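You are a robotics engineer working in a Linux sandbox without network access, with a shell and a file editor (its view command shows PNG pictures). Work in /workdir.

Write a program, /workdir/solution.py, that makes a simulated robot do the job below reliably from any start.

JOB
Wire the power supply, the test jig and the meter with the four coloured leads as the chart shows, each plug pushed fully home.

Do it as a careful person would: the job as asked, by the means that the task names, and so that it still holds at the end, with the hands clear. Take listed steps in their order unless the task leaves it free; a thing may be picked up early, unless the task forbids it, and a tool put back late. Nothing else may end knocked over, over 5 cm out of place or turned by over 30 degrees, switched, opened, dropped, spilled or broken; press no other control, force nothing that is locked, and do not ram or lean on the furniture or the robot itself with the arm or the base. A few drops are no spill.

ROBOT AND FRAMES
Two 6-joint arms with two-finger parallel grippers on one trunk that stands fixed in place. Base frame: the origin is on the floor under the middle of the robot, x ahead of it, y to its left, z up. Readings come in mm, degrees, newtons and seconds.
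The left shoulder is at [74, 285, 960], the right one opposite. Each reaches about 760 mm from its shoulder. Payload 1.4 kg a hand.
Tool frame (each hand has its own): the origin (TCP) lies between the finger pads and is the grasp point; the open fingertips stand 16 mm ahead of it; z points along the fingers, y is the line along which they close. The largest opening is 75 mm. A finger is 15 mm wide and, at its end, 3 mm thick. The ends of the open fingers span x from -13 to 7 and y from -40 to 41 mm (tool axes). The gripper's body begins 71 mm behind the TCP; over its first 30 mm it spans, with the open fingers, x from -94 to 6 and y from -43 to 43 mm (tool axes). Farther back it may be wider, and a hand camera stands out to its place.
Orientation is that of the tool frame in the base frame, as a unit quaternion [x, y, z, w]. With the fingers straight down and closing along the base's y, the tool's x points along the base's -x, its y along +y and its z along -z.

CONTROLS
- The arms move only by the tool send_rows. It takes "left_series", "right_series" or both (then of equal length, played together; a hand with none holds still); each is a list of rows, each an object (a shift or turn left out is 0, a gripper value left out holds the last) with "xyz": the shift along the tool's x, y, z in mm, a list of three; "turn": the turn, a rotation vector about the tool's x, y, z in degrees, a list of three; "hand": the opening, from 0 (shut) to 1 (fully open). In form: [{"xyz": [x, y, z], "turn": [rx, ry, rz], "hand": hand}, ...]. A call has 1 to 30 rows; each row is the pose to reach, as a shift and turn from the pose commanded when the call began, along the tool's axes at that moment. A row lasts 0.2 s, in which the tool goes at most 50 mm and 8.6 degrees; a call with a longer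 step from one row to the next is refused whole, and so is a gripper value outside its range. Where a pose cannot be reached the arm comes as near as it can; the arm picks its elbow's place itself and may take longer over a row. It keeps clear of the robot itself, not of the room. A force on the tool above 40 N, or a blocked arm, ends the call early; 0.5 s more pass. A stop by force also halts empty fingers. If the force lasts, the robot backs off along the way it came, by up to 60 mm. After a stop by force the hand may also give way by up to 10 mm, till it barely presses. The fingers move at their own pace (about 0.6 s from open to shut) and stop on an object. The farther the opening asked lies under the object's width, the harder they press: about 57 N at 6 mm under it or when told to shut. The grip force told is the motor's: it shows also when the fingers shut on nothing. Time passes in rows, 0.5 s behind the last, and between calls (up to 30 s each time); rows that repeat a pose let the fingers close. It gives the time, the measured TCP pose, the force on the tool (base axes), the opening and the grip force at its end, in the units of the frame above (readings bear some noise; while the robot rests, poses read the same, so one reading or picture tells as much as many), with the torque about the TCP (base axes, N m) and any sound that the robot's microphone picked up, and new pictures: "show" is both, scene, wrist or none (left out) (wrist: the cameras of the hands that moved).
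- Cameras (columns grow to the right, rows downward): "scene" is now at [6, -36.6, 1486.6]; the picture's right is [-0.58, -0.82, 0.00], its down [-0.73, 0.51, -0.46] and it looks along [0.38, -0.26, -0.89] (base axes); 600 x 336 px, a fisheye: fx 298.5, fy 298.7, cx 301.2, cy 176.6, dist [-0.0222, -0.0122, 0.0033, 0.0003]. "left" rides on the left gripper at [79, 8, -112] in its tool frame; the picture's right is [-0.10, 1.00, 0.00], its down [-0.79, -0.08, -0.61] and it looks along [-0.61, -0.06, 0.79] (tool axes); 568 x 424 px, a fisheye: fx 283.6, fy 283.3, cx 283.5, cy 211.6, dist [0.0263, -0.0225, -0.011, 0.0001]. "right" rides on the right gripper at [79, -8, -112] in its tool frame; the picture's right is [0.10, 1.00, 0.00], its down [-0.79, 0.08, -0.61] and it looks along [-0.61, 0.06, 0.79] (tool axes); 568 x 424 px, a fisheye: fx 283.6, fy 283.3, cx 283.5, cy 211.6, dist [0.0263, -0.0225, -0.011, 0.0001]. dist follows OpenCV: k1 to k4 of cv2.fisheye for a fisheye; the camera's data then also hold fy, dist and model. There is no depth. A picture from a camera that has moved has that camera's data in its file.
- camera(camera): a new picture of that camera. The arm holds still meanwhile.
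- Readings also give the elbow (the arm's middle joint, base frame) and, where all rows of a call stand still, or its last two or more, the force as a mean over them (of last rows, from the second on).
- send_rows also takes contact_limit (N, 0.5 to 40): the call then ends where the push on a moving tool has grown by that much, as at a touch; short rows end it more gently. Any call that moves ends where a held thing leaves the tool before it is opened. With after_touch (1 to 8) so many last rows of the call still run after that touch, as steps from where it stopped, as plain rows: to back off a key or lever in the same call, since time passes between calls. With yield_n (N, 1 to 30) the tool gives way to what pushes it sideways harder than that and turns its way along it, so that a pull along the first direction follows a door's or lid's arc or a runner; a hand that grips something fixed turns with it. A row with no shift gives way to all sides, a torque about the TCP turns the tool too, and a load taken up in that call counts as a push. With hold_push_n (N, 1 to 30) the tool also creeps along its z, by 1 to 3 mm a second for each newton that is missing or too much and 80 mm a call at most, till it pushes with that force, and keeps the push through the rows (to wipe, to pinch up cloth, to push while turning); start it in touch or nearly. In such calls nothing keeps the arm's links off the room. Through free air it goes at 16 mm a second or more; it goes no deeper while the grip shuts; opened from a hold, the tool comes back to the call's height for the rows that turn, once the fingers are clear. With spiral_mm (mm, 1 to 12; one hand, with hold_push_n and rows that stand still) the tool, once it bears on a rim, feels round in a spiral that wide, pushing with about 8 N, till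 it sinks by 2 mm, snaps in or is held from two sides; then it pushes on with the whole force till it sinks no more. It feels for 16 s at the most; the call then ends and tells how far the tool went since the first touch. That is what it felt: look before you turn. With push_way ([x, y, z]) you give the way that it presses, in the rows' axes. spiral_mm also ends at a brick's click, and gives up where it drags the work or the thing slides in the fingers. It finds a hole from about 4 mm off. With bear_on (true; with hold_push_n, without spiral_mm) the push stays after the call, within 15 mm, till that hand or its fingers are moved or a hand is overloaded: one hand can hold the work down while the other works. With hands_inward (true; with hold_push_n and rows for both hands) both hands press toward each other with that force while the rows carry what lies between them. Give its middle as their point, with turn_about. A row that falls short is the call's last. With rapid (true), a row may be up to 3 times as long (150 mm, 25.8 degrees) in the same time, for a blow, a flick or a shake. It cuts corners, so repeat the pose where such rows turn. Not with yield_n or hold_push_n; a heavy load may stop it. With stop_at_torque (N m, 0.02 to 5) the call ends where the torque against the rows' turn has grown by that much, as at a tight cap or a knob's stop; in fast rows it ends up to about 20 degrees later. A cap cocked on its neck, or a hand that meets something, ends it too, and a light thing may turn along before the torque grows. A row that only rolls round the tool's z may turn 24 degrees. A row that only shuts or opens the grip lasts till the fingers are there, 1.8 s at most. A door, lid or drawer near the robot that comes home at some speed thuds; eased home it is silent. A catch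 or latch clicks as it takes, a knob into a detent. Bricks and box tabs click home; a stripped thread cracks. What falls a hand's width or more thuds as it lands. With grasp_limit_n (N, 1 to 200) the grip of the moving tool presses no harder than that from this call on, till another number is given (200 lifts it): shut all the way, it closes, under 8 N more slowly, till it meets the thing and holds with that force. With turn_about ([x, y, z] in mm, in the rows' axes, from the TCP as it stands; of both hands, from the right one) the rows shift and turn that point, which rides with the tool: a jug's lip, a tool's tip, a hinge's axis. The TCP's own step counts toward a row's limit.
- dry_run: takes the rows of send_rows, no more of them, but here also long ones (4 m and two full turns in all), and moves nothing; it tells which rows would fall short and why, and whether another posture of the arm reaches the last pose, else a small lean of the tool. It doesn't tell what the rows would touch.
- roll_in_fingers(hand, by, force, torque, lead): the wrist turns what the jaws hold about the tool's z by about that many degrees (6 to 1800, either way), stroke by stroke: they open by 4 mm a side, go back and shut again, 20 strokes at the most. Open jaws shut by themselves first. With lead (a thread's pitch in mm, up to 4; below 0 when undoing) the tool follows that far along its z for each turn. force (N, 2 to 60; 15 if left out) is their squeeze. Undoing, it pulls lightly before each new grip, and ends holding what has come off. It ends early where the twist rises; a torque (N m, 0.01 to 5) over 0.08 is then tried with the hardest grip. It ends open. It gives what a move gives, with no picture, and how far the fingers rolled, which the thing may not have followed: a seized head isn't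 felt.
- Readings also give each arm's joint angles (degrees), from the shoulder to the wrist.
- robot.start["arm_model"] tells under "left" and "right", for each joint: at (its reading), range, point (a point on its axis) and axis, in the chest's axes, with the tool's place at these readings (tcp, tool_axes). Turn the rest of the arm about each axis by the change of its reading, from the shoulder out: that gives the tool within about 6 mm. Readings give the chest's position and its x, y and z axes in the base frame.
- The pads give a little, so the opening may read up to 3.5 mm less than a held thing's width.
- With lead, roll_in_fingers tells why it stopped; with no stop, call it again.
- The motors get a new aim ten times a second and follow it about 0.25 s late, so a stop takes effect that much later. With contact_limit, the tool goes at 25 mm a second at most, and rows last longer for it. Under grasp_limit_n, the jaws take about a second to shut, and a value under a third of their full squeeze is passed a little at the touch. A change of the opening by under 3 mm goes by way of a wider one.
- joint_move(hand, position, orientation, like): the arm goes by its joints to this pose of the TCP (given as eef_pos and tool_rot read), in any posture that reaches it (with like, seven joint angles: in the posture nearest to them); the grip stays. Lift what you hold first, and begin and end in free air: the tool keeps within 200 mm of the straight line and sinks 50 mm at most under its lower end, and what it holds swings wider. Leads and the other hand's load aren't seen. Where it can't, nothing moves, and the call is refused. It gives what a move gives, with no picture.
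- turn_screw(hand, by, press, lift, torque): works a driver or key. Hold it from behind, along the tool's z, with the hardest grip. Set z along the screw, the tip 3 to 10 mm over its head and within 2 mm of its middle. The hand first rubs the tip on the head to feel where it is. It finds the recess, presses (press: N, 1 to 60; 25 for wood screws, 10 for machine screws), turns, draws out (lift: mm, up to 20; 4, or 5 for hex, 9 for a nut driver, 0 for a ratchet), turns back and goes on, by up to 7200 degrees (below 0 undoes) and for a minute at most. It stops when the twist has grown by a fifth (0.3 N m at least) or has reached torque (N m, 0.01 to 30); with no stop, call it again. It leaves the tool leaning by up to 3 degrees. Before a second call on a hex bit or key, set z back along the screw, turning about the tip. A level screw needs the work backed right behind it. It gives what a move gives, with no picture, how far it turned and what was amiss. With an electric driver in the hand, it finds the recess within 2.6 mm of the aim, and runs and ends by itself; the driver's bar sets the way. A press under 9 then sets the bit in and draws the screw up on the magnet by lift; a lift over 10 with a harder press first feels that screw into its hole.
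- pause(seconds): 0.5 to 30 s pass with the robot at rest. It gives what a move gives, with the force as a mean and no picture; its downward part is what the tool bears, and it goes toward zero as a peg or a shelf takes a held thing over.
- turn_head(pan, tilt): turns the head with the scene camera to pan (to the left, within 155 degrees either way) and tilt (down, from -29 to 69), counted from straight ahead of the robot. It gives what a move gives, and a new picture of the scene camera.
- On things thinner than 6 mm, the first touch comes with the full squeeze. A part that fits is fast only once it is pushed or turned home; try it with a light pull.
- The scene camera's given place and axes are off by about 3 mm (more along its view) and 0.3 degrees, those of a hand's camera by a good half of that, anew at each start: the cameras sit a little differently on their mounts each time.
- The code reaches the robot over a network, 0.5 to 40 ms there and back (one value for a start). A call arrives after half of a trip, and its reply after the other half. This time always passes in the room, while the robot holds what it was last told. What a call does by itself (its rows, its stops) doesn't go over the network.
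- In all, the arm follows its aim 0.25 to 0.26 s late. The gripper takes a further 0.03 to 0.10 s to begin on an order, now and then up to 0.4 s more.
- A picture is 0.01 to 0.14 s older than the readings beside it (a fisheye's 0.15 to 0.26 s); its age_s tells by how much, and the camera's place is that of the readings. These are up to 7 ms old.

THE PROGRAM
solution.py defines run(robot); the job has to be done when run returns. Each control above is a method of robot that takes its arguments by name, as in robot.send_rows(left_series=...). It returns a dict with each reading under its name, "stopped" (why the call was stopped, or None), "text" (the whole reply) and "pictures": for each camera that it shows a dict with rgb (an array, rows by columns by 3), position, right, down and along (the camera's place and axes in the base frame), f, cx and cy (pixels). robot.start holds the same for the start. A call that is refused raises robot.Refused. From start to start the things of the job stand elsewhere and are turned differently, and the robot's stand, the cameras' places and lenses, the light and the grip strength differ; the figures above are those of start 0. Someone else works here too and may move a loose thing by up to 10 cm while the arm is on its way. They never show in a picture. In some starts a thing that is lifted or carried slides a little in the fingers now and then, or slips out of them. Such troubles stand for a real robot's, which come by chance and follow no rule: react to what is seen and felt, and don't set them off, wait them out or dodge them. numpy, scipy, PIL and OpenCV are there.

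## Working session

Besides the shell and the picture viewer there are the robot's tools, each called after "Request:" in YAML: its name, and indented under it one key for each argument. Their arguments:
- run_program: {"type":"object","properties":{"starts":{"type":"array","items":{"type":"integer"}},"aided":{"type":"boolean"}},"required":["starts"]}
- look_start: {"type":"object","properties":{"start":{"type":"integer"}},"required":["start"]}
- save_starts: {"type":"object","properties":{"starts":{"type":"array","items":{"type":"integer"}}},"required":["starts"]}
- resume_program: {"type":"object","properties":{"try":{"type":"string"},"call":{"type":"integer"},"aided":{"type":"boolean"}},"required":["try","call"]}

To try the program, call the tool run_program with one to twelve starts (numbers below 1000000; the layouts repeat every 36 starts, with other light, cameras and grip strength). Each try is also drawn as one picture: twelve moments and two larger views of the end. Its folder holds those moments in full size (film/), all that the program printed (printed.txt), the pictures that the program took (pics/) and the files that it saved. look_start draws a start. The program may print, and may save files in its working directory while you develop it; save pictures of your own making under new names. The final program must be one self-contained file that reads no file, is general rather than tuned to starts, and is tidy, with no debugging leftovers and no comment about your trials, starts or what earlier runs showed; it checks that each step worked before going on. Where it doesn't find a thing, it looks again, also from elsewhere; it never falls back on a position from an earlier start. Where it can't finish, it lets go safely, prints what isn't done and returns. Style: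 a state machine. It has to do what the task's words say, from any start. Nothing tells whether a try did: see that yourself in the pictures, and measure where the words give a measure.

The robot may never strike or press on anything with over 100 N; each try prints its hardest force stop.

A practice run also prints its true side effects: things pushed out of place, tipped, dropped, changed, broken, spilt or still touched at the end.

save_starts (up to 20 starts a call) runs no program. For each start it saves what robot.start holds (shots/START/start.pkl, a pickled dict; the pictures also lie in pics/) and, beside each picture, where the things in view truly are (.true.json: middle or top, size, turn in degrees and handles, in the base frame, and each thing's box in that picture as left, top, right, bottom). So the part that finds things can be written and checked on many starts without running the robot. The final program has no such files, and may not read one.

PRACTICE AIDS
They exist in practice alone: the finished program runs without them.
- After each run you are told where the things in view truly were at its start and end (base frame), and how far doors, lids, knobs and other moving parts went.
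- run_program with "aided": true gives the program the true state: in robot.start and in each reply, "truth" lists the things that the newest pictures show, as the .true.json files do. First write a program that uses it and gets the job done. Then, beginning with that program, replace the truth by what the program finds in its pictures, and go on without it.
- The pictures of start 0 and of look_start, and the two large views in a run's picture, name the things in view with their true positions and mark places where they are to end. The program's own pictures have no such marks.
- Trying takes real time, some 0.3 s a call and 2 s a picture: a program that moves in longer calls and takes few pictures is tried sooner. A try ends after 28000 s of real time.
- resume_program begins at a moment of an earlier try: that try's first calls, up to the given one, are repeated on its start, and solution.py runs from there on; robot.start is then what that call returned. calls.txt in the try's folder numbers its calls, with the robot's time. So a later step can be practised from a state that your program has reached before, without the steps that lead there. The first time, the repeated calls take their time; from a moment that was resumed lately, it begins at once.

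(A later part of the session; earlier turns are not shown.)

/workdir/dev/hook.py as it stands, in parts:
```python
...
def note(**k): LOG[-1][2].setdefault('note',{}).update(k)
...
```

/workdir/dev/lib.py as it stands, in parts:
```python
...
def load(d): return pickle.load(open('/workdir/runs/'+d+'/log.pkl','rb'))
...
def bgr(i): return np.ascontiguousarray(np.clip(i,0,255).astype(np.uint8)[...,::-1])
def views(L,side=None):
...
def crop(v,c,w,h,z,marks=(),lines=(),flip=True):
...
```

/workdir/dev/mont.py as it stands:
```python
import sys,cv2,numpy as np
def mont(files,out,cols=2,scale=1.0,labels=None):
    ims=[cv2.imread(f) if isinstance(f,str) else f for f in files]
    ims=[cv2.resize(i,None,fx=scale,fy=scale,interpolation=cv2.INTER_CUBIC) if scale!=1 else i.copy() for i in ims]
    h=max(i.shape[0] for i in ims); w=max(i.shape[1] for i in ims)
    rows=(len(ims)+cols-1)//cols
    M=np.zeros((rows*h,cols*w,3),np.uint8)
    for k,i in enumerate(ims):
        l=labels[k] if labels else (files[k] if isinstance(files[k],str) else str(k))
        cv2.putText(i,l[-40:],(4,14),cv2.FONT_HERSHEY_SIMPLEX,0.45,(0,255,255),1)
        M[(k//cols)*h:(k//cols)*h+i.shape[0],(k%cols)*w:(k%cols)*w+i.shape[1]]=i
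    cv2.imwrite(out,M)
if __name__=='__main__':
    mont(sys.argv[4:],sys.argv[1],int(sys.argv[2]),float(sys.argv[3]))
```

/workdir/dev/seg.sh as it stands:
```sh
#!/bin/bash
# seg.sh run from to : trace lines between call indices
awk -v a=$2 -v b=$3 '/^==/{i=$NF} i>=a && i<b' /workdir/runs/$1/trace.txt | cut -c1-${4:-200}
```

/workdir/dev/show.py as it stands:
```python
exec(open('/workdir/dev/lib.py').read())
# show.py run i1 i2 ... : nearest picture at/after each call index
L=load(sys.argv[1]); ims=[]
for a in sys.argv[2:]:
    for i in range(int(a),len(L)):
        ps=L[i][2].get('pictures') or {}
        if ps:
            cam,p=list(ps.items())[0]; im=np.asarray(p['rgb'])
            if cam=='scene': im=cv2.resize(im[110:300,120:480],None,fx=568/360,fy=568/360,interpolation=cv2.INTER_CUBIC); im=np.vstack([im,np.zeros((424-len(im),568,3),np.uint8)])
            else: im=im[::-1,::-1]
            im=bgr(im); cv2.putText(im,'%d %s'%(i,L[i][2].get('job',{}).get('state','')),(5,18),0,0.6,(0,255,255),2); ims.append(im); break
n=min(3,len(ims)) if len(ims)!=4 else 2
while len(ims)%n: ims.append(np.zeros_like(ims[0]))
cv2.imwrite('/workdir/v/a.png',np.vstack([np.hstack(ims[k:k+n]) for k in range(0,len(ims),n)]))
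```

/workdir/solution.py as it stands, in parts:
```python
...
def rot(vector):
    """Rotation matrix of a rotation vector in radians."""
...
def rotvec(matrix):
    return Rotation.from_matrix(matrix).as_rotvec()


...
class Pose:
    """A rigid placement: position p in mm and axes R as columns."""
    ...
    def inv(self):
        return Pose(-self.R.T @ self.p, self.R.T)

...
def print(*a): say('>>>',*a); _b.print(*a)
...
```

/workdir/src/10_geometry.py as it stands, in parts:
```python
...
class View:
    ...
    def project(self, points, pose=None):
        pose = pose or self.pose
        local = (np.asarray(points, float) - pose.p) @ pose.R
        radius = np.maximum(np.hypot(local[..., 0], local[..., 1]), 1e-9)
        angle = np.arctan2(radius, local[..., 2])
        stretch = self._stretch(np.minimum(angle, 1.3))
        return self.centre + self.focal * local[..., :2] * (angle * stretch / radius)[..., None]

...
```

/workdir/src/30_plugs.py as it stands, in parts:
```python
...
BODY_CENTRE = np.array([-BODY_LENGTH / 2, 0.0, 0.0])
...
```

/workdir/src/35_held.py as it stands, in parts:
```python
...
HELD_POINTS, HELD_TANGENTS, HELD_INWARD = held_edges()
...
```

View /workdir/v/a.png

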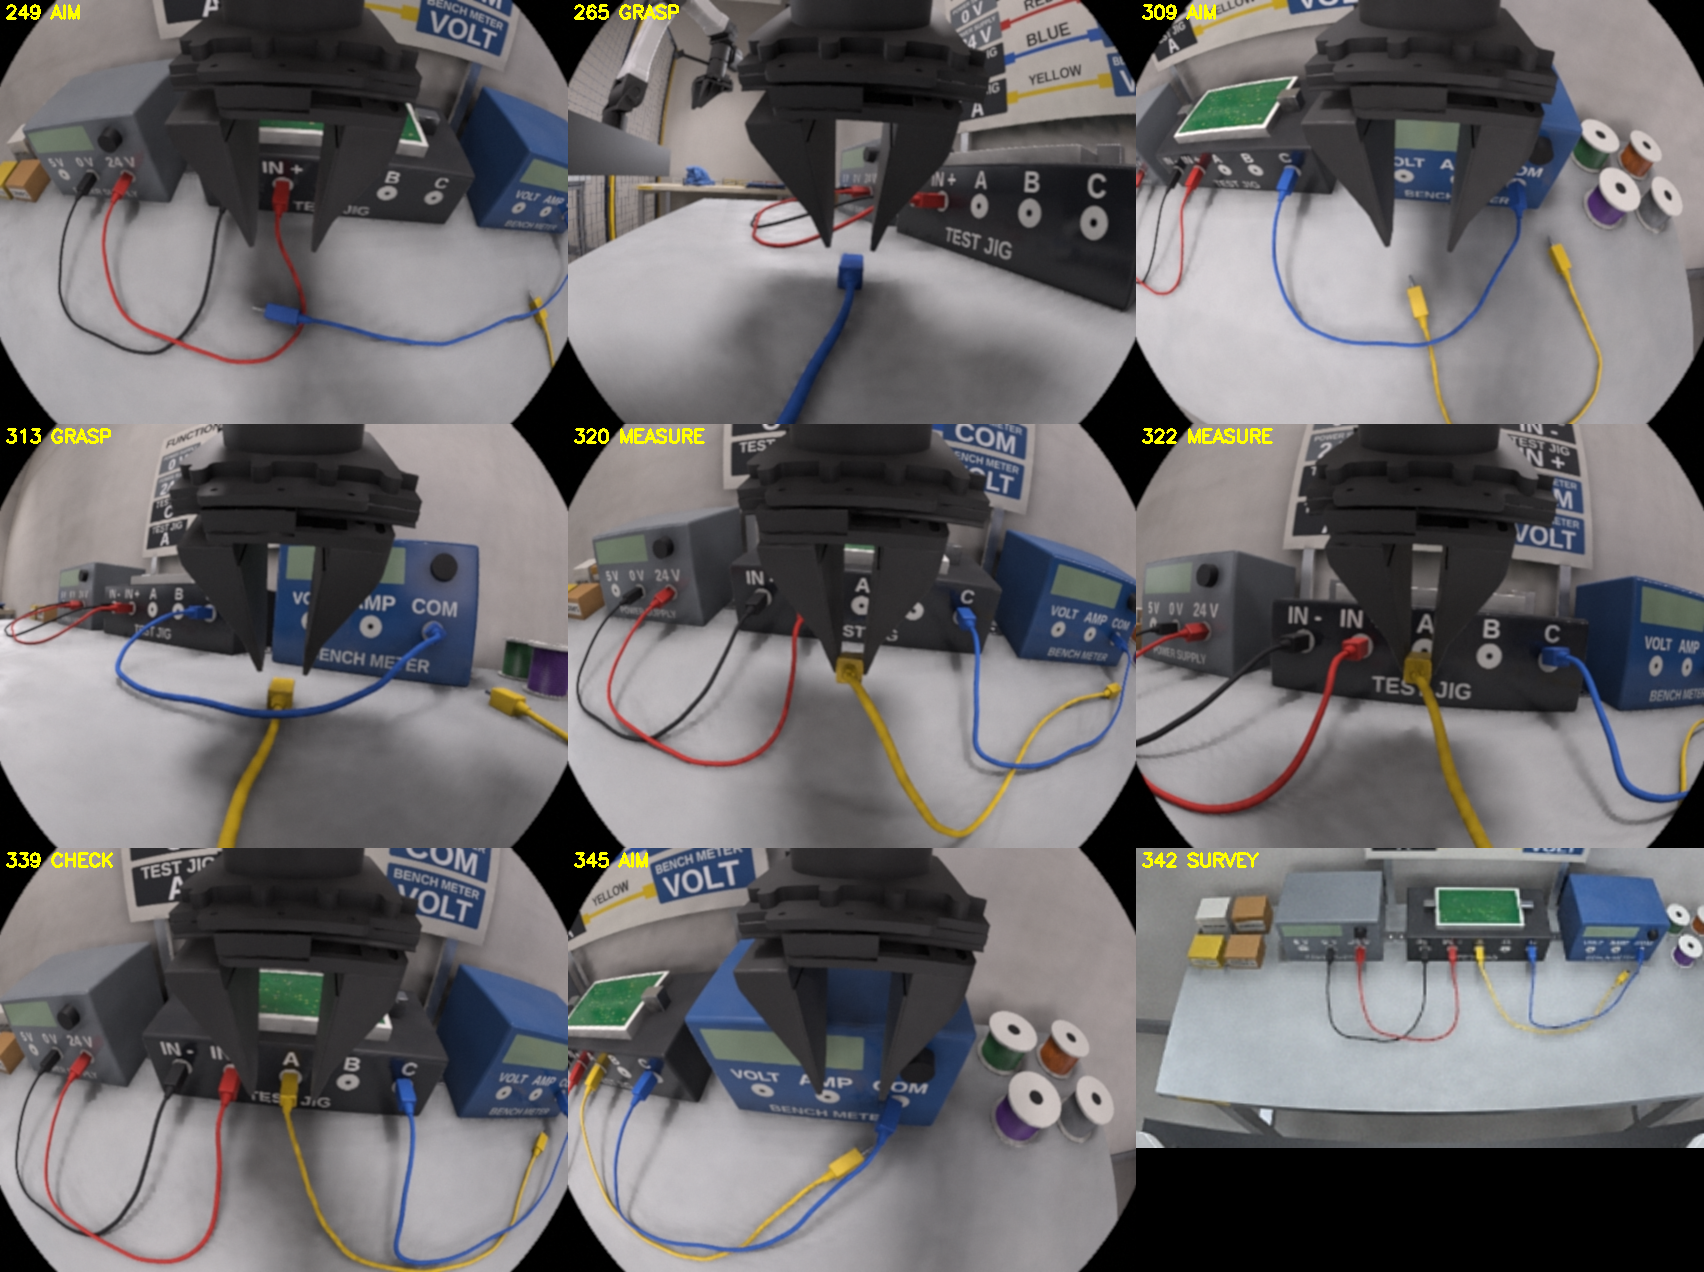

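```bash
cd /workdir && sed -n 312,324p runs/026_start13/calls.txt | cut -c1-200; ls dev; cat > /tmp/a.py <<'E'
exec(open('/workdir/dev/lib.py').read())
L=load('026_start13')
for i in range(312,321):
    n,k,r=L[i]; print(i,n,r.get('t'),r.get('right_eef_pos'),r.get('right_ft_force'),r.get('right_opening'),r.get('heard'),len(k.get('right_series',[])))
rows=L[319][1]['right_series']
P=[Pose(r['xyz'],rot(np.radians(r['turn']))) for r in rows]
calls=[];base=Pose()
for a in range(0,len(P),2):
    calls.append([dict(xyz=(base.inv()@p).p.round(3).tolist(),turn=np.degrees(rotvec((base.inv()@p).R)).round(3).tolist()) for p in P[a:a+2]]); base=P[min(a+1,len(P)-1)]
open('/workdir/solution.py','w').write('''
def run(robot):
    robot.camera(camera="right")
    for rows in %r:
        r=robot.send_rows(right_series=rows,show="both"); print(r["right_eef_pos"],r["right_ft_force"],r.get("heard"))
'''%calls)
E
python3 /tmp/a.py
```

```text
312 570.6 s send_rows
313 570.6 s camera
314 572.8 s send_rows
315 575.0 s send_rows
316 577.1 s send_rows
317 579.0 s send_rows
318 581.5 s send_rows
319 585.9 s send_rows
320 585.9 s camera
321 589.9 s send_rows
322 589.9 s camera
323 592.0 s send_rows
324 593.8 s send_rows
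a10.py
a11.py
a12.py
a14.py
a15.py
a16.py
a17.py
a7.py
a8.py
a9.py
an1.py
an2.py
an3.py
an4.py
an5.py
an6.py
ba.py
base.py
cam.py
e1.py
e10.py
e11.py
e12.py
e2.py
e20.py
e21.py
e22.py
e23.py
e3.py
e4.py
e5.py
e6.py
e7.py
e8.py
e9.py
ed.py
fr.py
fr2.py
fr3.py
fr4.py
fr5.py
hook.py
kin.py
lib.py
loc0.py
mk.sh
mkset.py
mont.py
pick.py
plot.py
reach.py
seg.sh
set.pkl
show.py
side.py
stops.py
sum.py
t_123.py
t_elb.py
t_find.py
t_find2.py
t_gap.py
t_gap2.py
t_lead.py
trace.py
312 send_rows 570.6 [411.8, -349.5, 771.5] [0.9, 2.1, 4.1] 20.7 None 20
313 camera None None None None None 0
314 send_rows 572.8 [416.0, -351.7, 755.5] [-3.2, 2.1, 4.0] 20.7 None 8
315 send_rows 575.0 [411.8, -346.6, 767.5] [4.1, -2.6, -6.0] 20.7 None 8
316 send_rows 577.1 [413.9, -350.6, 755.1] [-3.4, 3.3, 4.3] 20.7 None 8
317 send_rows 579.0 [414.6, -350.8, 755.5] [-3.1, 3.6, 3.3] 11.9 None 6
318 send_rows 581.5 [417.4, -348.9, 817.0] [-0.5, -0.8, -6.6] 11.6 None 10
319 send_rows 585.9 [405.3, -98.9, 823.5] [0.5, -0.5, 3.0] 11.6 pop 19
320 camera None None None None None 0
```

Request:
resume_program:
  try: "026_start13"
  call: 318
  aided: true

```text
start 13: the program ran to its end; ended at 591 s after 11 calls; force stops 0; side effects: ft yellow a is still touched; picture: runs/027_start13/film.png
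truly, at the start (base frame, mm): black test lead middle [277.0, 253.0, 743.0]; black plug middle [409.0, 279.0, 746.0], turned -113.0 degrees; black plug middle [351.0, 141.0, 746.0], turned -113.0 degrees; red test lead middle [336.0, -113.0, 743.0]; red plug middle [435.0, -22.0, 746.0], turned -81.0 degrees; red plug middle [458.0, -171.0, 746.0], turned -81.0 degrees; blue test lead middle [336.0, -148.0, 744.0]; blue plug middle [464.0, -100.0, 746.0], turned -101.0 degrees; blue plug middle [427.0, -245.0, 746.0], turned -105.0 degrees; yellow test lead middle [346.0, -452.0, 743.0]; yellow plug middle [425.0, -343.0, 746.0], turned -70.0 degrees; yellow plug middle [477.0, -484.0, 746.0], turned -70.0 degrees
truly, at the end (base frame, mm): black test lead middle [417.0, 88.0, 761.0]; black plug middle [523.0, 175.0, 785.0], turned -90.0 degrees; black plug middle [523.0, 0.0, 785.0], turned -90.0 degrees; red test lead middle [417.0, 25.0, 761.0]; red plug middle [523.0, 119.0, 785.0], turned -88.0 degrees; red plug middle [523.0, -51.0, 785.0], turned -89.0 degrees; blue test lead middle [449.0, -260.0, 801.0]; blue plug middle [523.0, -199.0, 786.0], turned -93.0 degrees; blue plug middle [522.0, -427.0, 786.0], turned -101.0 degrees; yellow test lead middle [362.0, -286.0, 770.0]; yellow plug middle [432.0, -159.0, 806.0], turned -93.0 degrees; yellow plug middle [466.0, -444.0, 746.0], turned -134.0 degrees; spool of purple wire middle [545.0, -560.0, 763.0], turned -90.0 degrees; carton of cable ties middle [545.0, 445.0, 760.0], turned -93.0 degrees
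[419.0, -339.3, 819.2] [-1.4, -0.8, -5.6] None
[418.7, -307.3, 823.1] [-1.2, -0.2, -5.6] None
[416.0, -268.4, 822.3] [-4.9, -1.4, -0.5] None
[415.7, -227.4, 828.7] [-6.1, -1.8, 1.3] None
[416.9, -190.0, 832.2] [-5.4, -3.4, 0.0] None
[421.9, -168.7, 834.3] [-2.8, -9.3, -1.0] None
[424.3, -155.9, 834.8] [-2.3, -16.2, -2.6] None
[421.4, -152.0, 823.4] [4.3, -12.6, 0.6] None
[423.6, -149.0, 822.1] [5.0, -11.8, 1.7] None
[423.8, -148.6, 821.5] [5.8, -10.7, 1.0] None
```

```bash
cd /workdir && ls runs/027_start13/pics; cat > /tmp/a.py <<'E'
import cv2,glob,numpy as np
R=sorted(glob.glob('/workdir/runs/027_start13/pics/*right.png')); S=sorted(glob.glob('/workdir/runs/027_start13/pics/*scene.png'))
ims=[cv2.imread(f)[::-1,::-1] for f in [R[k] for k in (0,2,3,4,5,7)]]
ims+= [cv2.resize(cv2.imread(f)[120:270,280:481],(568,424),interpolation=cv2.INTER_CUBIC) for f in [S[k] for k in (2,4,6)]]
cv2.imwrite('/workdir/v/a.png',np.vstack([np.hstack(ims[k:k+3]) for k in (0,3,6)]))
E
python3 /tmp/a.py
```

```text
365_right.json
365_right.png
366_right.json
366_right.png
366_scene.json
366_scene.png
367_right.json
367_right.png
367_scene.json
367_scene.png
368_right.json
368_right.png
368_scene.json
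368_scene.png
369_right.json
369_right.png
369_scene.json
369_scene.png
370_right.json
370_right.png
370_scene.json
370_scene.png
371_right.json
371_right.png
371_scene.json
371_scene.png
372_right.json
372_right.png
372_scene.json
372_scene.png
373_right.json
373_right.png
373_scene.json
373_scene.png
374_right.json
374_right.png
374_scene.json
374_scene.png
375_right.json
375_right.png
375_scene.json
375_scene.png
```

View /workdir/v/a.png

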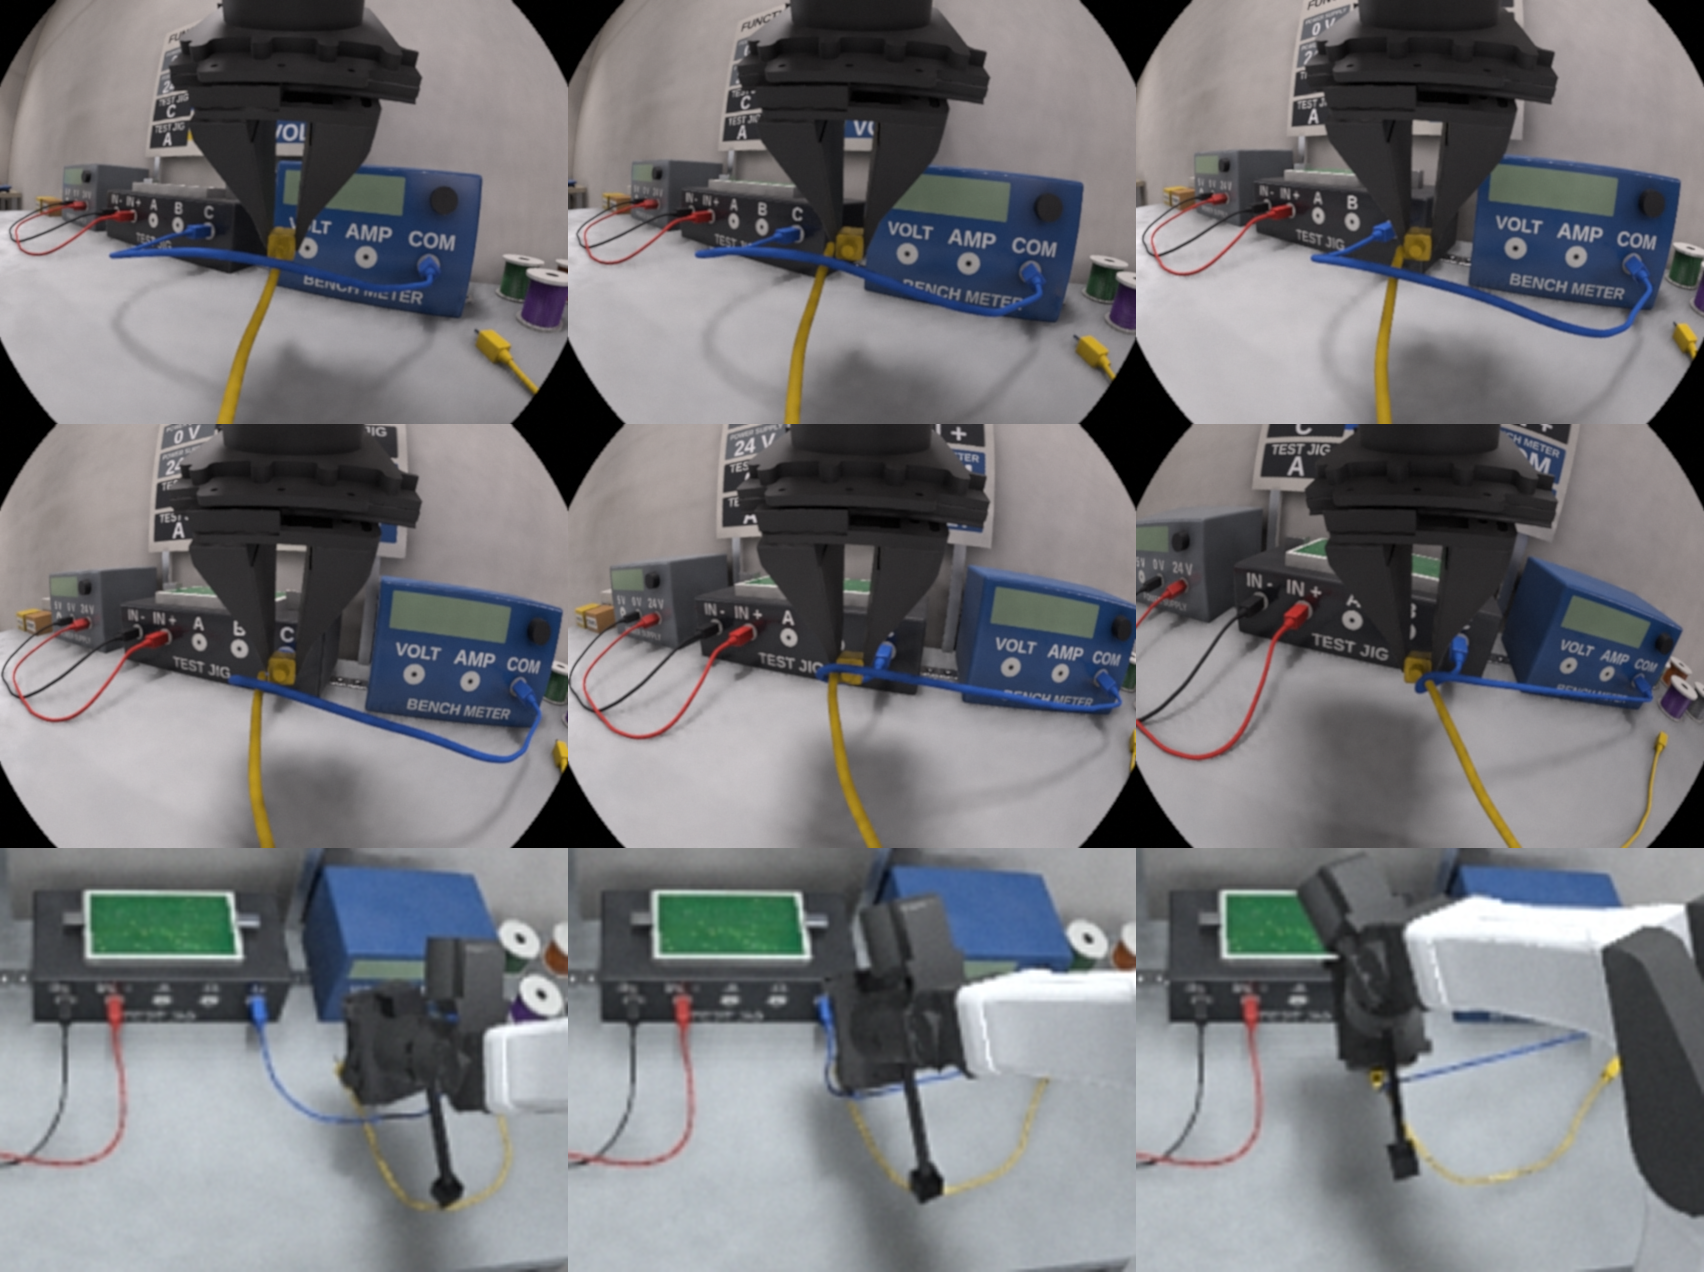

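```bash
cd /workdir && cat > dev/t_sock.py <<'E'
exec(open('/workdir/dev/lib.py').read())
# t_sock.py run socket : last AIM, first MEASURE, CHECK pictures for each start
rows=[]
for d in sorted(glob.glob('/workdir/runs/'+sys.argv[1]+'*'),key=lambda d:int(d.split('start')[1]))[int(sys.argv[3]):int(sys.argv[4])]:
    L=load(d.split('/')[-1]); row=[]
    for st,k in (('AIM',-1),('GRASP',-1),('MEASURE',0),('CHECK',-1)):
        I=[i for i,(n,kw,r) in enumerate(L) if n=='camera' and r.get('job',{}).get('state')==st and r['job']['socket']==sys.argv[2]]
        if not I: row.append(np.zeros((318,426,3),np.uint8)); continue
        i=I[k]; im=bgr(np.asarray(list(L[i][2]['pictures'].values())[0]['rgb'])[::-1,::-1]); im=cv2.resize(im,(426,318),interpolation=cv2.INTER_AREA)
        cv2.putText(im,'%s %d %s'%(d.split('start')[1],i,st),(5,18),0,0.6,(0,255,255),2); row.append(im)
    rows.append(np.hstack(row))
cv2.imwrite('/workdir/v/a.png',np.vstack(rows))
E
python3 dev/t_sock.py 026 A 0 4; cp v/a.png v/b.png; python3 dev/t_sock.py 026 A 4 7
```

```text
(no output)
```

View /workdir/v/b.png

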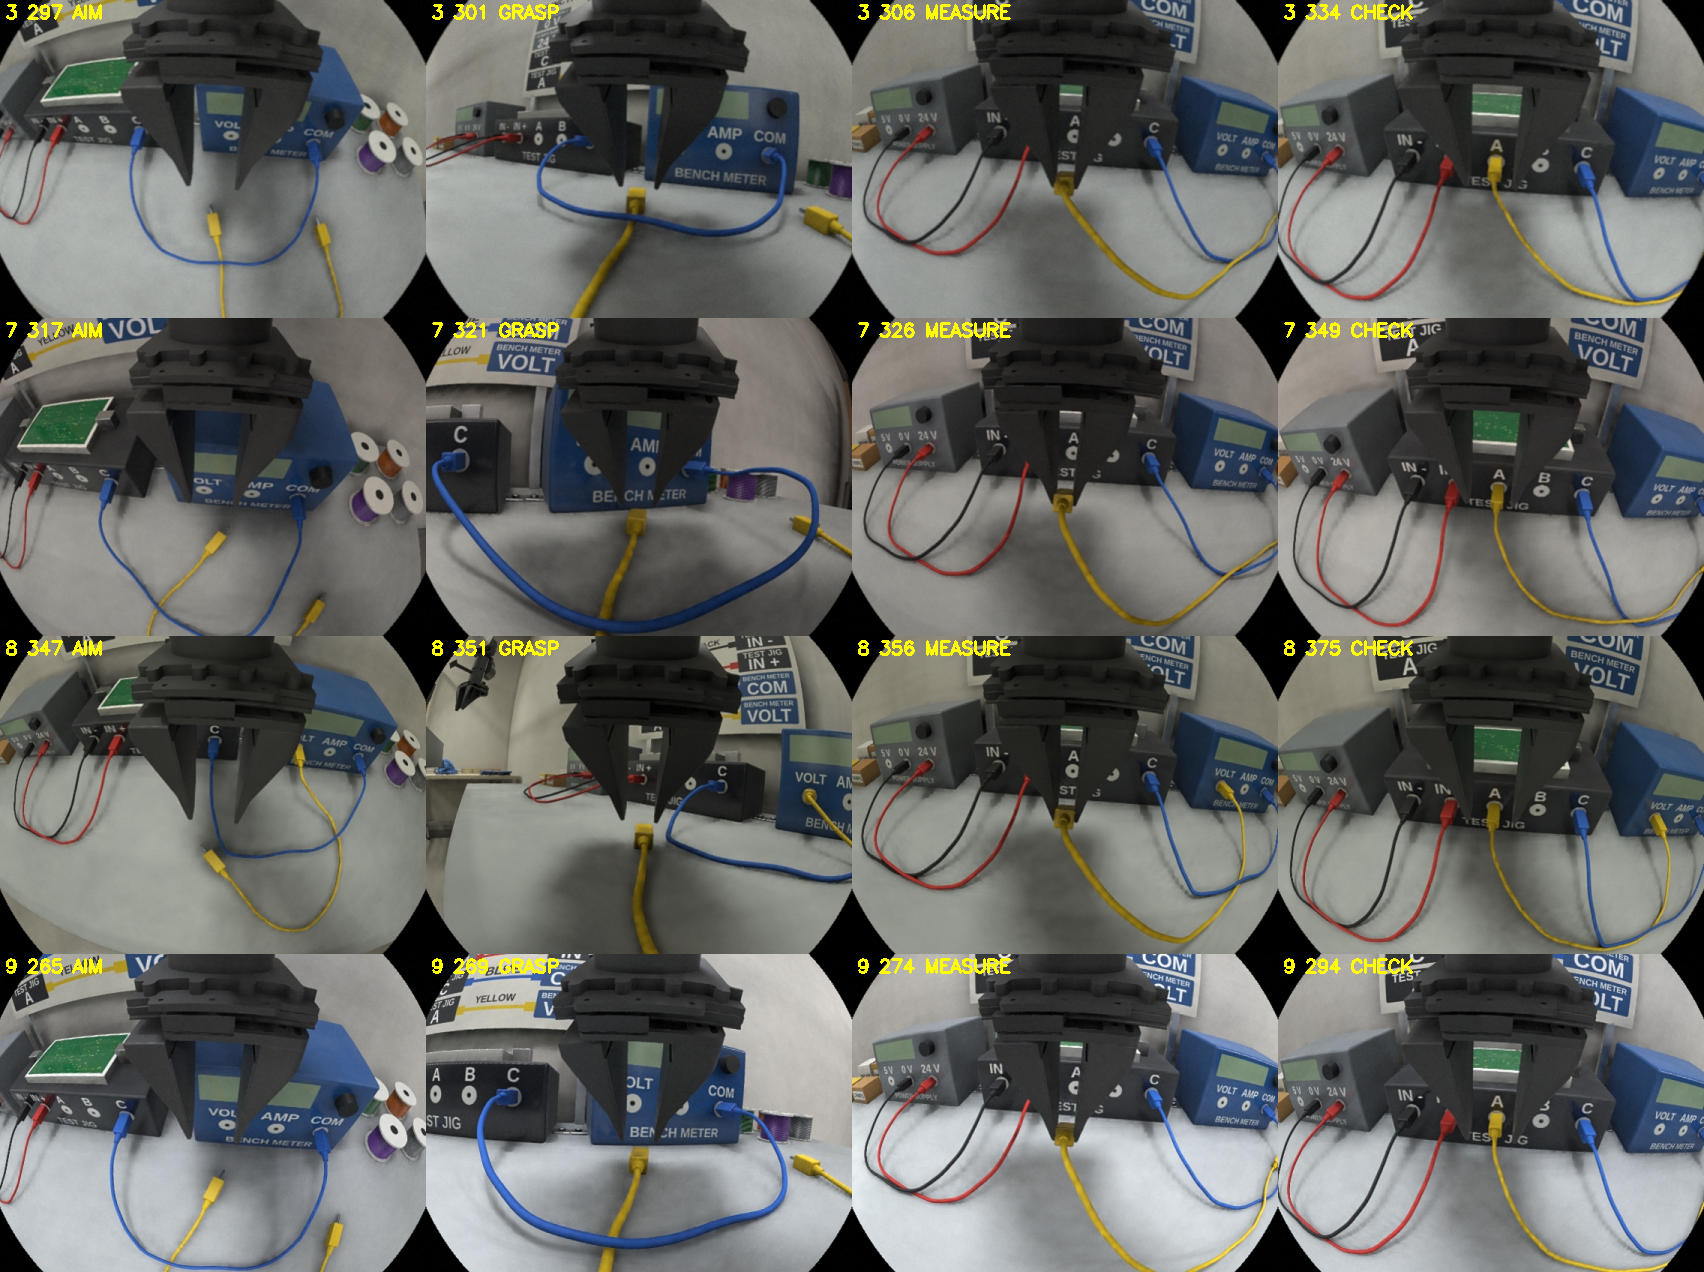

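View /workdir/v/a.png

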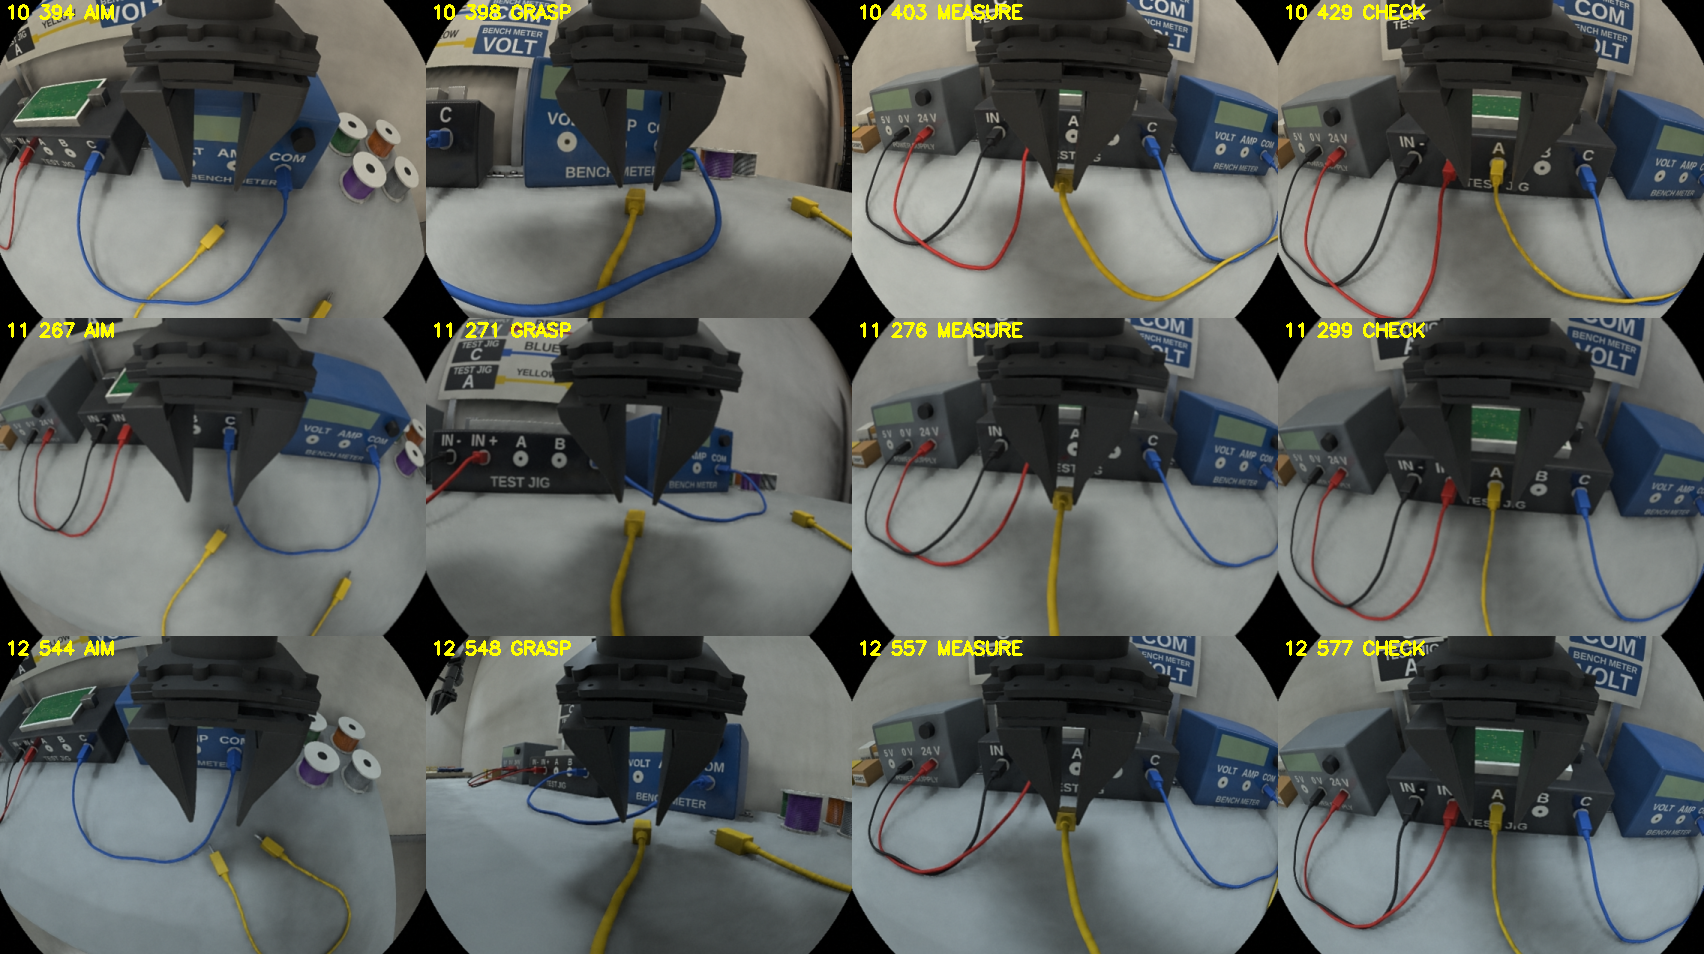

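```bash
cd /workdir && dev/seg.sh 026_start12 21 76 170; python3 dev/show.py 026_start12 23 27 32 34 40 56 149 211 253
```

```text
== CHOOSE None None None i 21
== AIM black IN - left i 21
     look 23 True [4.5 -0.2 1.2 0.3 -0.2 0.5] 
   find black 0.75[-80 428 7] 0.62[-63 278 0] 0.32[-146 273 -173] 0.23[-155 430 7] 0.21[-147 79 -30]
   fit_plug black [-62.8 277.1 6.5] hd -1 d [-0.2 -0.9 0.4] [4.1 1.5 -0.9] share 0.93 loc True
   clutter 0 lean -7
== GRASP black IN - left i 26
     look 27 True [1.8 0.1 0.1 -0.1 -0.1 -0.2] 
   fit_plug black [-63.4 277.9 7.2] hd -0 d [-0.6 0.7 1.0] [2.2 -1.4 0.4] share 1.00 loc True
   lower True 3 [-0.7 0.3 -1.1]
   held [0.9 0.0 1.5] open 12.0
== MEASURE black IN - left i 33
     look 34 True [-1.1 -0.4 1.0 -0.1 0.0 0.0] tip [-99.4 -1.1 8.4]
   fit_held black tip [-0.0 3.9 -1.2] pitch -0.8 [0.45 0.03 0.24 0.12] [0.0 0.5 -1.1 -1.2] loc True
     look 36 True [0.9 0.8 -0.4 -0.2 -0.1 0.1] tip [-36.0 1.1 0.3]
== APPROACH black IN - left i 37
     look 39 True [-0.3 -0.6 0.3 0.1 -0.2 -0.0] tip [-4.0 -2.5 2.7]
   tip [-3.9 -2.2 2.3] seen [-4.0 -2.5 2.7] open 12.0
== APPROACH black IN - left i 40
     look 42 True [-0.1 -0.1 0.3 0.0 -0.1 -0.0] tip [-4.8 0.1 0.9]
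   tip [-4.7 0.2 0.6] seen [-4.8 0.1 0.9] open 12.0
== CATCH black IN - left i 43
   tip [1.6 0.0 -2.8] seen [-4.8 0.1 0.9] open 12.0
== WITHDRAW black IN - left i 44
== APPROACH black IN - left i 45
     look 47 True [-0.1 -0.3 0.1 0.0 -0.1 -0.1] tip [-4.7 -0.3 2.0]
   tip [-4.7 -0.1 1.8] seen [-4.7 -0.3 2.0] open 12.0
== CATCH black IN - left i 48
   tip [1.8 -0.7 -1.5] seen [-4.7 -0.3 2.0] open 12.0
== PRESS black IN - left i 49
     F 3 True [2.3 -0.8 -1.1] 
     F 6 True [2.9 -0.6 -0.8] 
     F 8 True [3.3 -0.6 -0.6] 
     F 10 True [4.1 -0.5 -0.3] 
     F 0.0 True [2.0 -0.4 -1.3] 
   tip [2.0 -0.4 -1.3] seen [-4.7 -0.3 2.0] open 12.0
== WITHDRAW black IN - left i 54
== MEASURE black IN - left i 55
     look 56 True [-0.3 0.9 0.2 -0.2 0.2 0.2] tip [-102.5 0.4 7.2]
   fit_held black tip [-0.4 0.4 -2.4] pitch 8.5 [0.46 0.23 0.20 0.05] [0.0 0.0 -0.4 -1.4] loc True
     look 58 True [0.7 1.1 0.0 0.1 0.0 0.1] tip [-36.3 0.5 -1.0]
== APPROACH black IN - left i 59
     look 61 True [0.4 -0.6 0.7 0.1 -0.1 -0.0] tip [-3.3 -2.2 3.4]
   tip [-3.5 -1.8 2.8] seen [-3.3 -2.2 3.4] open 12.0
== APPROACH black IN - left i 62
     look 64 True [0.2 -0.5 0.4 -0.0 -0.1 -0.0] tip [-4.0 -0.1 3.2]
   tip [-4.2 0.2 2.9] seen [-4.0 -0.1 3.2] open 12.0
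== APPROACH black IN - left i 65
     look 67 True [0.1 -0.4 0.2 0.0 -0.1 -0.1] tip [-4.9 0.6 0.0]
   tip [-5.0 0.9 -0.2] seen [-4.9 0.6 0.0] open 12.0
== CATCH black IN - left i 68
   tip [1.8 0.6 -5.2] seen [-4.9 0.6 0.0] open 12.0
== WITHDRAW black IN - left i 69
== APPROACH black IN - left i 70
     look 72 True [-0.0 -0.3 0.2 0.1 -0.0 0.0] tip [-4.6 0.2 0.8]
   tip [-4.6 0.4 0.7] seen [-4.6 0.2 0.8] open 12.0
== CATCH black IN - left i 73
   tip [1.5 0.4 -4.1] seen [-4.6 0.2 0.8] open 12.0
== WITHDRAW black IN - left i 74
== MEASURE black IN - left i 75
     look 76 True [-0.6 0.3 -0.5 0.1 0.1 -0.0] tip [-102.6 1.0 7.3]
   fit_held black tip [-0.0 0.2 0.2] pitch -0.3 [0.02 0.34 0.24 0.02] [0.0 0.0 -0.0 -0.7] loc True
     look 78 True [0.3 0.4 0.0 0.1 0.0 0.0] tip [-37.0 0.2 -1.8]
```

View /workdir/v/a.png

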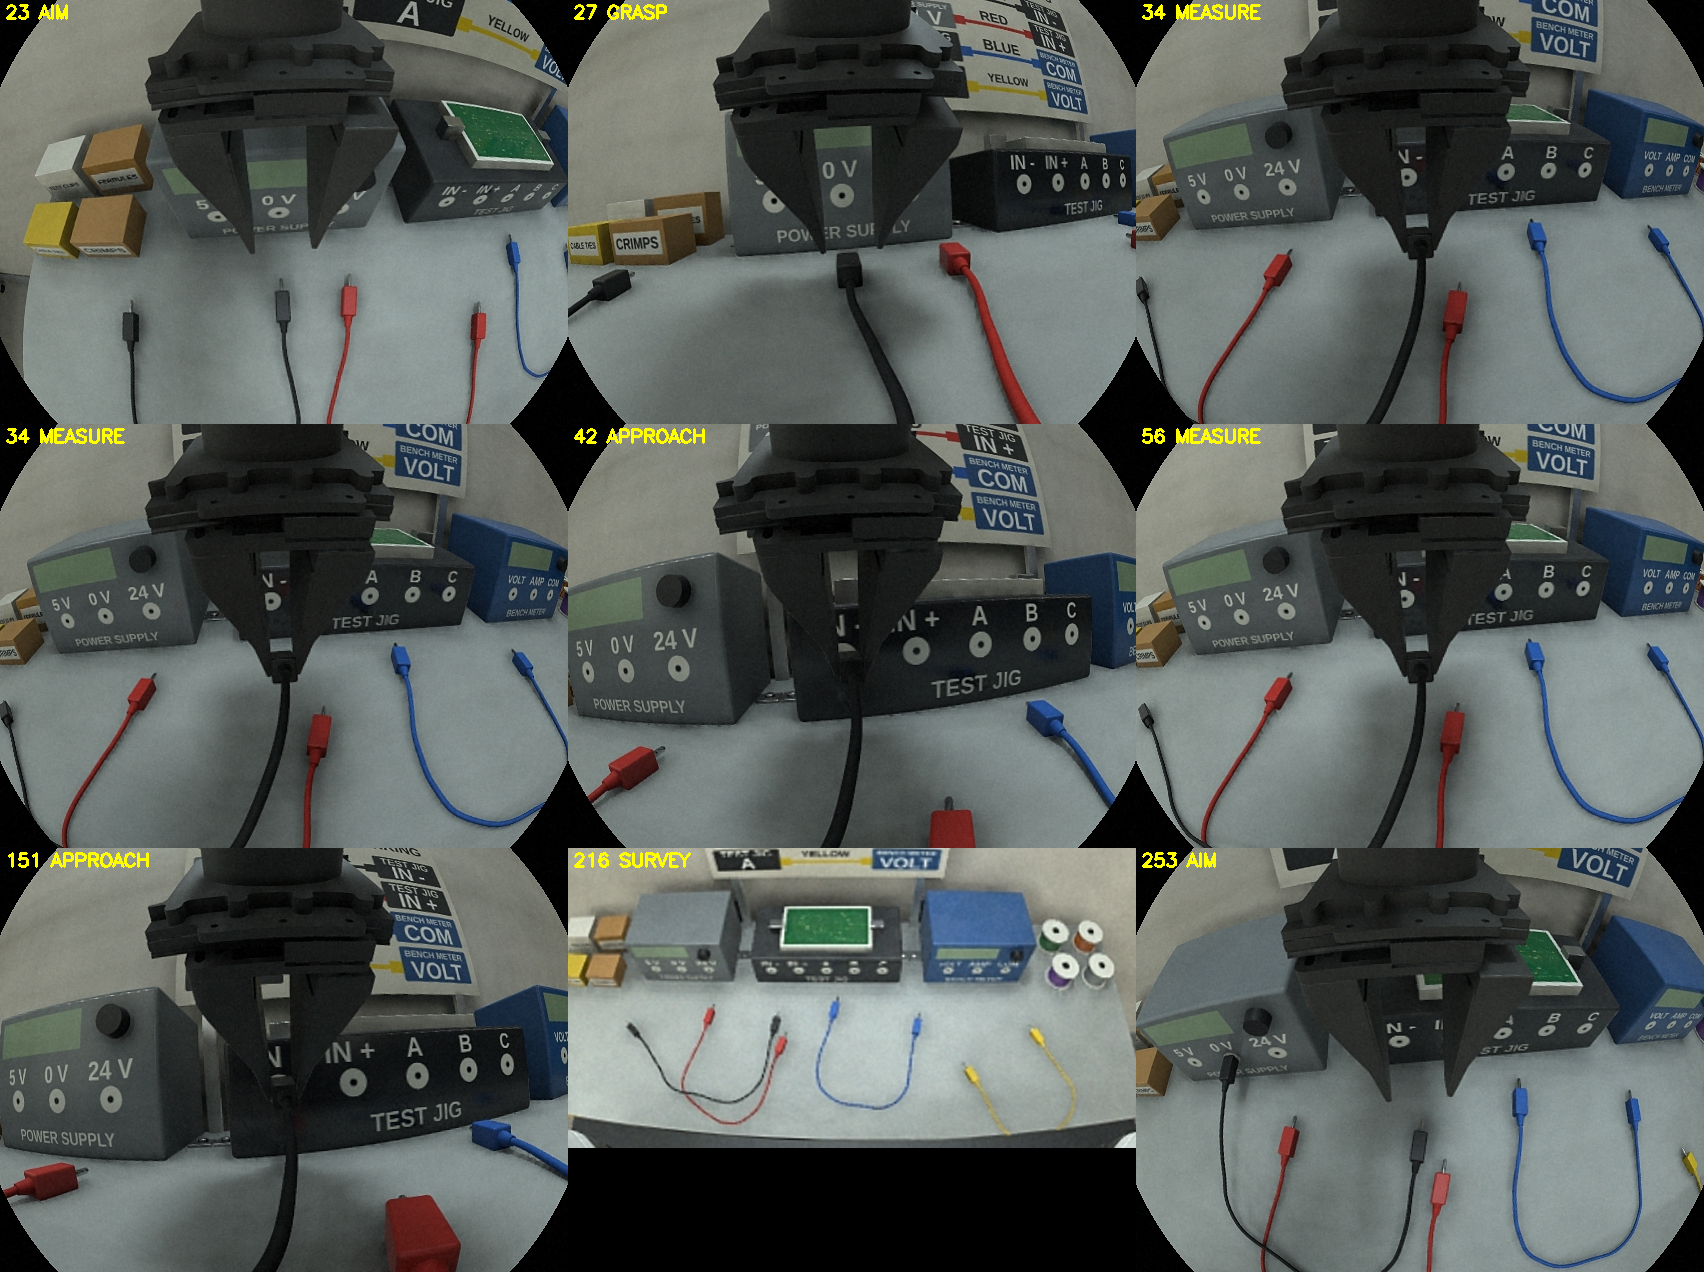

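```bash
cd /workdir && grep -n "fit_held\|held \|== MEASURE" runs/026_start12/trace.txt | cut -c1-150 | head -48; cat > dev/t_held.py <<'E'
exec(open('/workdir/dev/lib.py').read())
L=load(sys.argv[1]); ims=[]
for v in views(L):
    j=L[v.i][2]['job']
    if j['state']=='MEASURE' and 'P' in v.note and (len(sys.argv)<3 or str(v.i) in sys.argv[2:]):
        P=Pose(*v.note['P']); v.rgb=255*(v.rgb/255)**0.55
        im=crop(v,v.project(P(BODY_CENTRE)),56,56,6,[(v.project(P(HELD_POINTS.reshape(-1,3))),(0,255,0))])
        H=v.tool.inv()@P
        cv2.putText(im,'%d %s y=%.1f'%(v.i,j['socket'],H.p[1]),(5,18),0,0.6,(0,255,255),2); ims.append(im)
while len(ims)%5: ims.append(ims[0]*0)
cv2.imwrite('/workdir/v/a.png',np.vstack([np.hstack(ims[k:k+5]) for k in range(0,len(ims),5)]))
E
python3 dev/t_held.py 026_start12
```

```text
26:   held [0.9 0.0 1.5] open 12.0
27:== MEASURE black IN - left i 33
29:   fit_held black tip [-0.0 3.9 -1.2] pitch -0.8 [0.45 0.03 0.24 0.12] [0.0 0.5 -1.1 -1.2] loc True
53:== MEASURE black IN - left i 55
55:   fit_held black tip [-0.4 0.4 -2.4] pitch 8.5 [0.46 0.23 0.20 0.05] [0.0 0.0 -0.4 -1.4] loc True
75:== MEASURE black IN - left i 75
77:   fit_held black tip [-0.0 0.2 0.2] pitch -0.3 [0.02 0.34 0.24 0.02] [0.0 0.0 -0.0 -0.7] loc True
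104:== MEASURE black IN - left i 100
106:   fit_held black tip [-0.1 -0.2 -2.5] pitch 3.4 [0.04 0.29 0.26 0.05] [0.1 0.0 -0.4 -1.9] loc True
152:   held [-2.2 4.3 -0.4] open 12.0
153:== MEASURE black IN - left i 142
155:   fit_held black tip [-0.6 -3.4 -3.0] pitch 10.5 [0.65 0.02 0.00 0.02] [0.0 0.6 1.5 0.5] loc True
172:== MEASURE black IN - left i 159
174:   fit_held black tip [-0.0 3.3 -3.1] pitch -1.9 [0.09 0.03 0.25 0.06] [0.0 0.8 -0.2 -1.1] loc True
191:== MEASURE black IN - left i 176
193:   fit_held black tip [-0.3 -3.2 -1.1] pitch 7.5 [0.06 0.04 0.00 0.02] [0.6 0.6 1.3 0.7] loc True
213:== MEASURE black IN - left i 196
215:   fit_held black tip [-0.0 2.3 -2.5] pitch -2.6 [0.14 0.16 0.11 0.08] [-0.0 -0.0 0.4 0.4] loc True
248:   held [2.4 3.3 1.3] open 11.8
249:== MEASURE black 0 V left i 227
251:   fit_held black tip [-0.0 -2.5 0.1] pitch -1.1 [0.47 0.49 0.10 0.30] [-0.0 -0.1 -0.3 -0.2] loc True
289:   held [-1.8 0.8 -1.3] open 12.0
290:== MEASURE black IN - left i 263
292:   fit_held black tip [-0.0 0.1 0.2] pitch -0.0 [0.71 0.58 0.23 0.27] [0.0 0.0 -0.4 -0.4] loc True
329:   held [-2.8 0.9 -1.9] open 11.8
330:== MEASURE red 24 V left i 302
332:   fit_held red tip [-0.0 0.1 1.6] pitch -0.4 [0.23 0.30 0.17 0.22] [0.0 0.0 -0.4 -0.4] loc True
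375:   held [-0.8 1.0 0.8] open 12.0
376:== MEASURE red IN + left i 345
378:   fit_held red tip [-0.0 -0.3 -0.4] pitch -1.3 [0.22 0.34 0.15 0.17] [0.0 0.0 -0.3 -0.4] loc True
414:   held [-0.9 0.0 0.2] open 11.8
415:== MEASURE blue COM right i 383
417:   fit_held blue tip [-0.0 -1.1 -0.4] pitch -1.2 [0.23 0.20 0.18 0.18] [-0.0 -0.0 -0.5 -0.5] loc True
452:   held [-1.8 -1.1 -1.2] open 11.8
453:== MEASURE blue C right i 419
455:   fit_held blue tip [-0.0 -0.2 0.5] pitch -0.7 [0.20 0.32 0.15 0.20] [0.0 0.0 -0.5 -0.5] loc True
507:   held [-0.7 -1.3 0.1] open 11.8
508:== MEASURE yellow A right i 556
510:   fit_held yellow tip [-0.0 0.2 0.0] pitch -1.7 [0.16 0.24 0.10 0.13] [0.0 0.0 -0.6 -0.4] loc True
569:   held [1.3 -1.1 0.9] open 12.0
570:== MEASURE yellow VOLT right i 635
572:   fit_held yellow tip [-0.0 0.2 0.6] pitch -1.0 [0.11 0.10 0.08 0.09] [0.0 0.0 -1.0 -0.8] loc True
```

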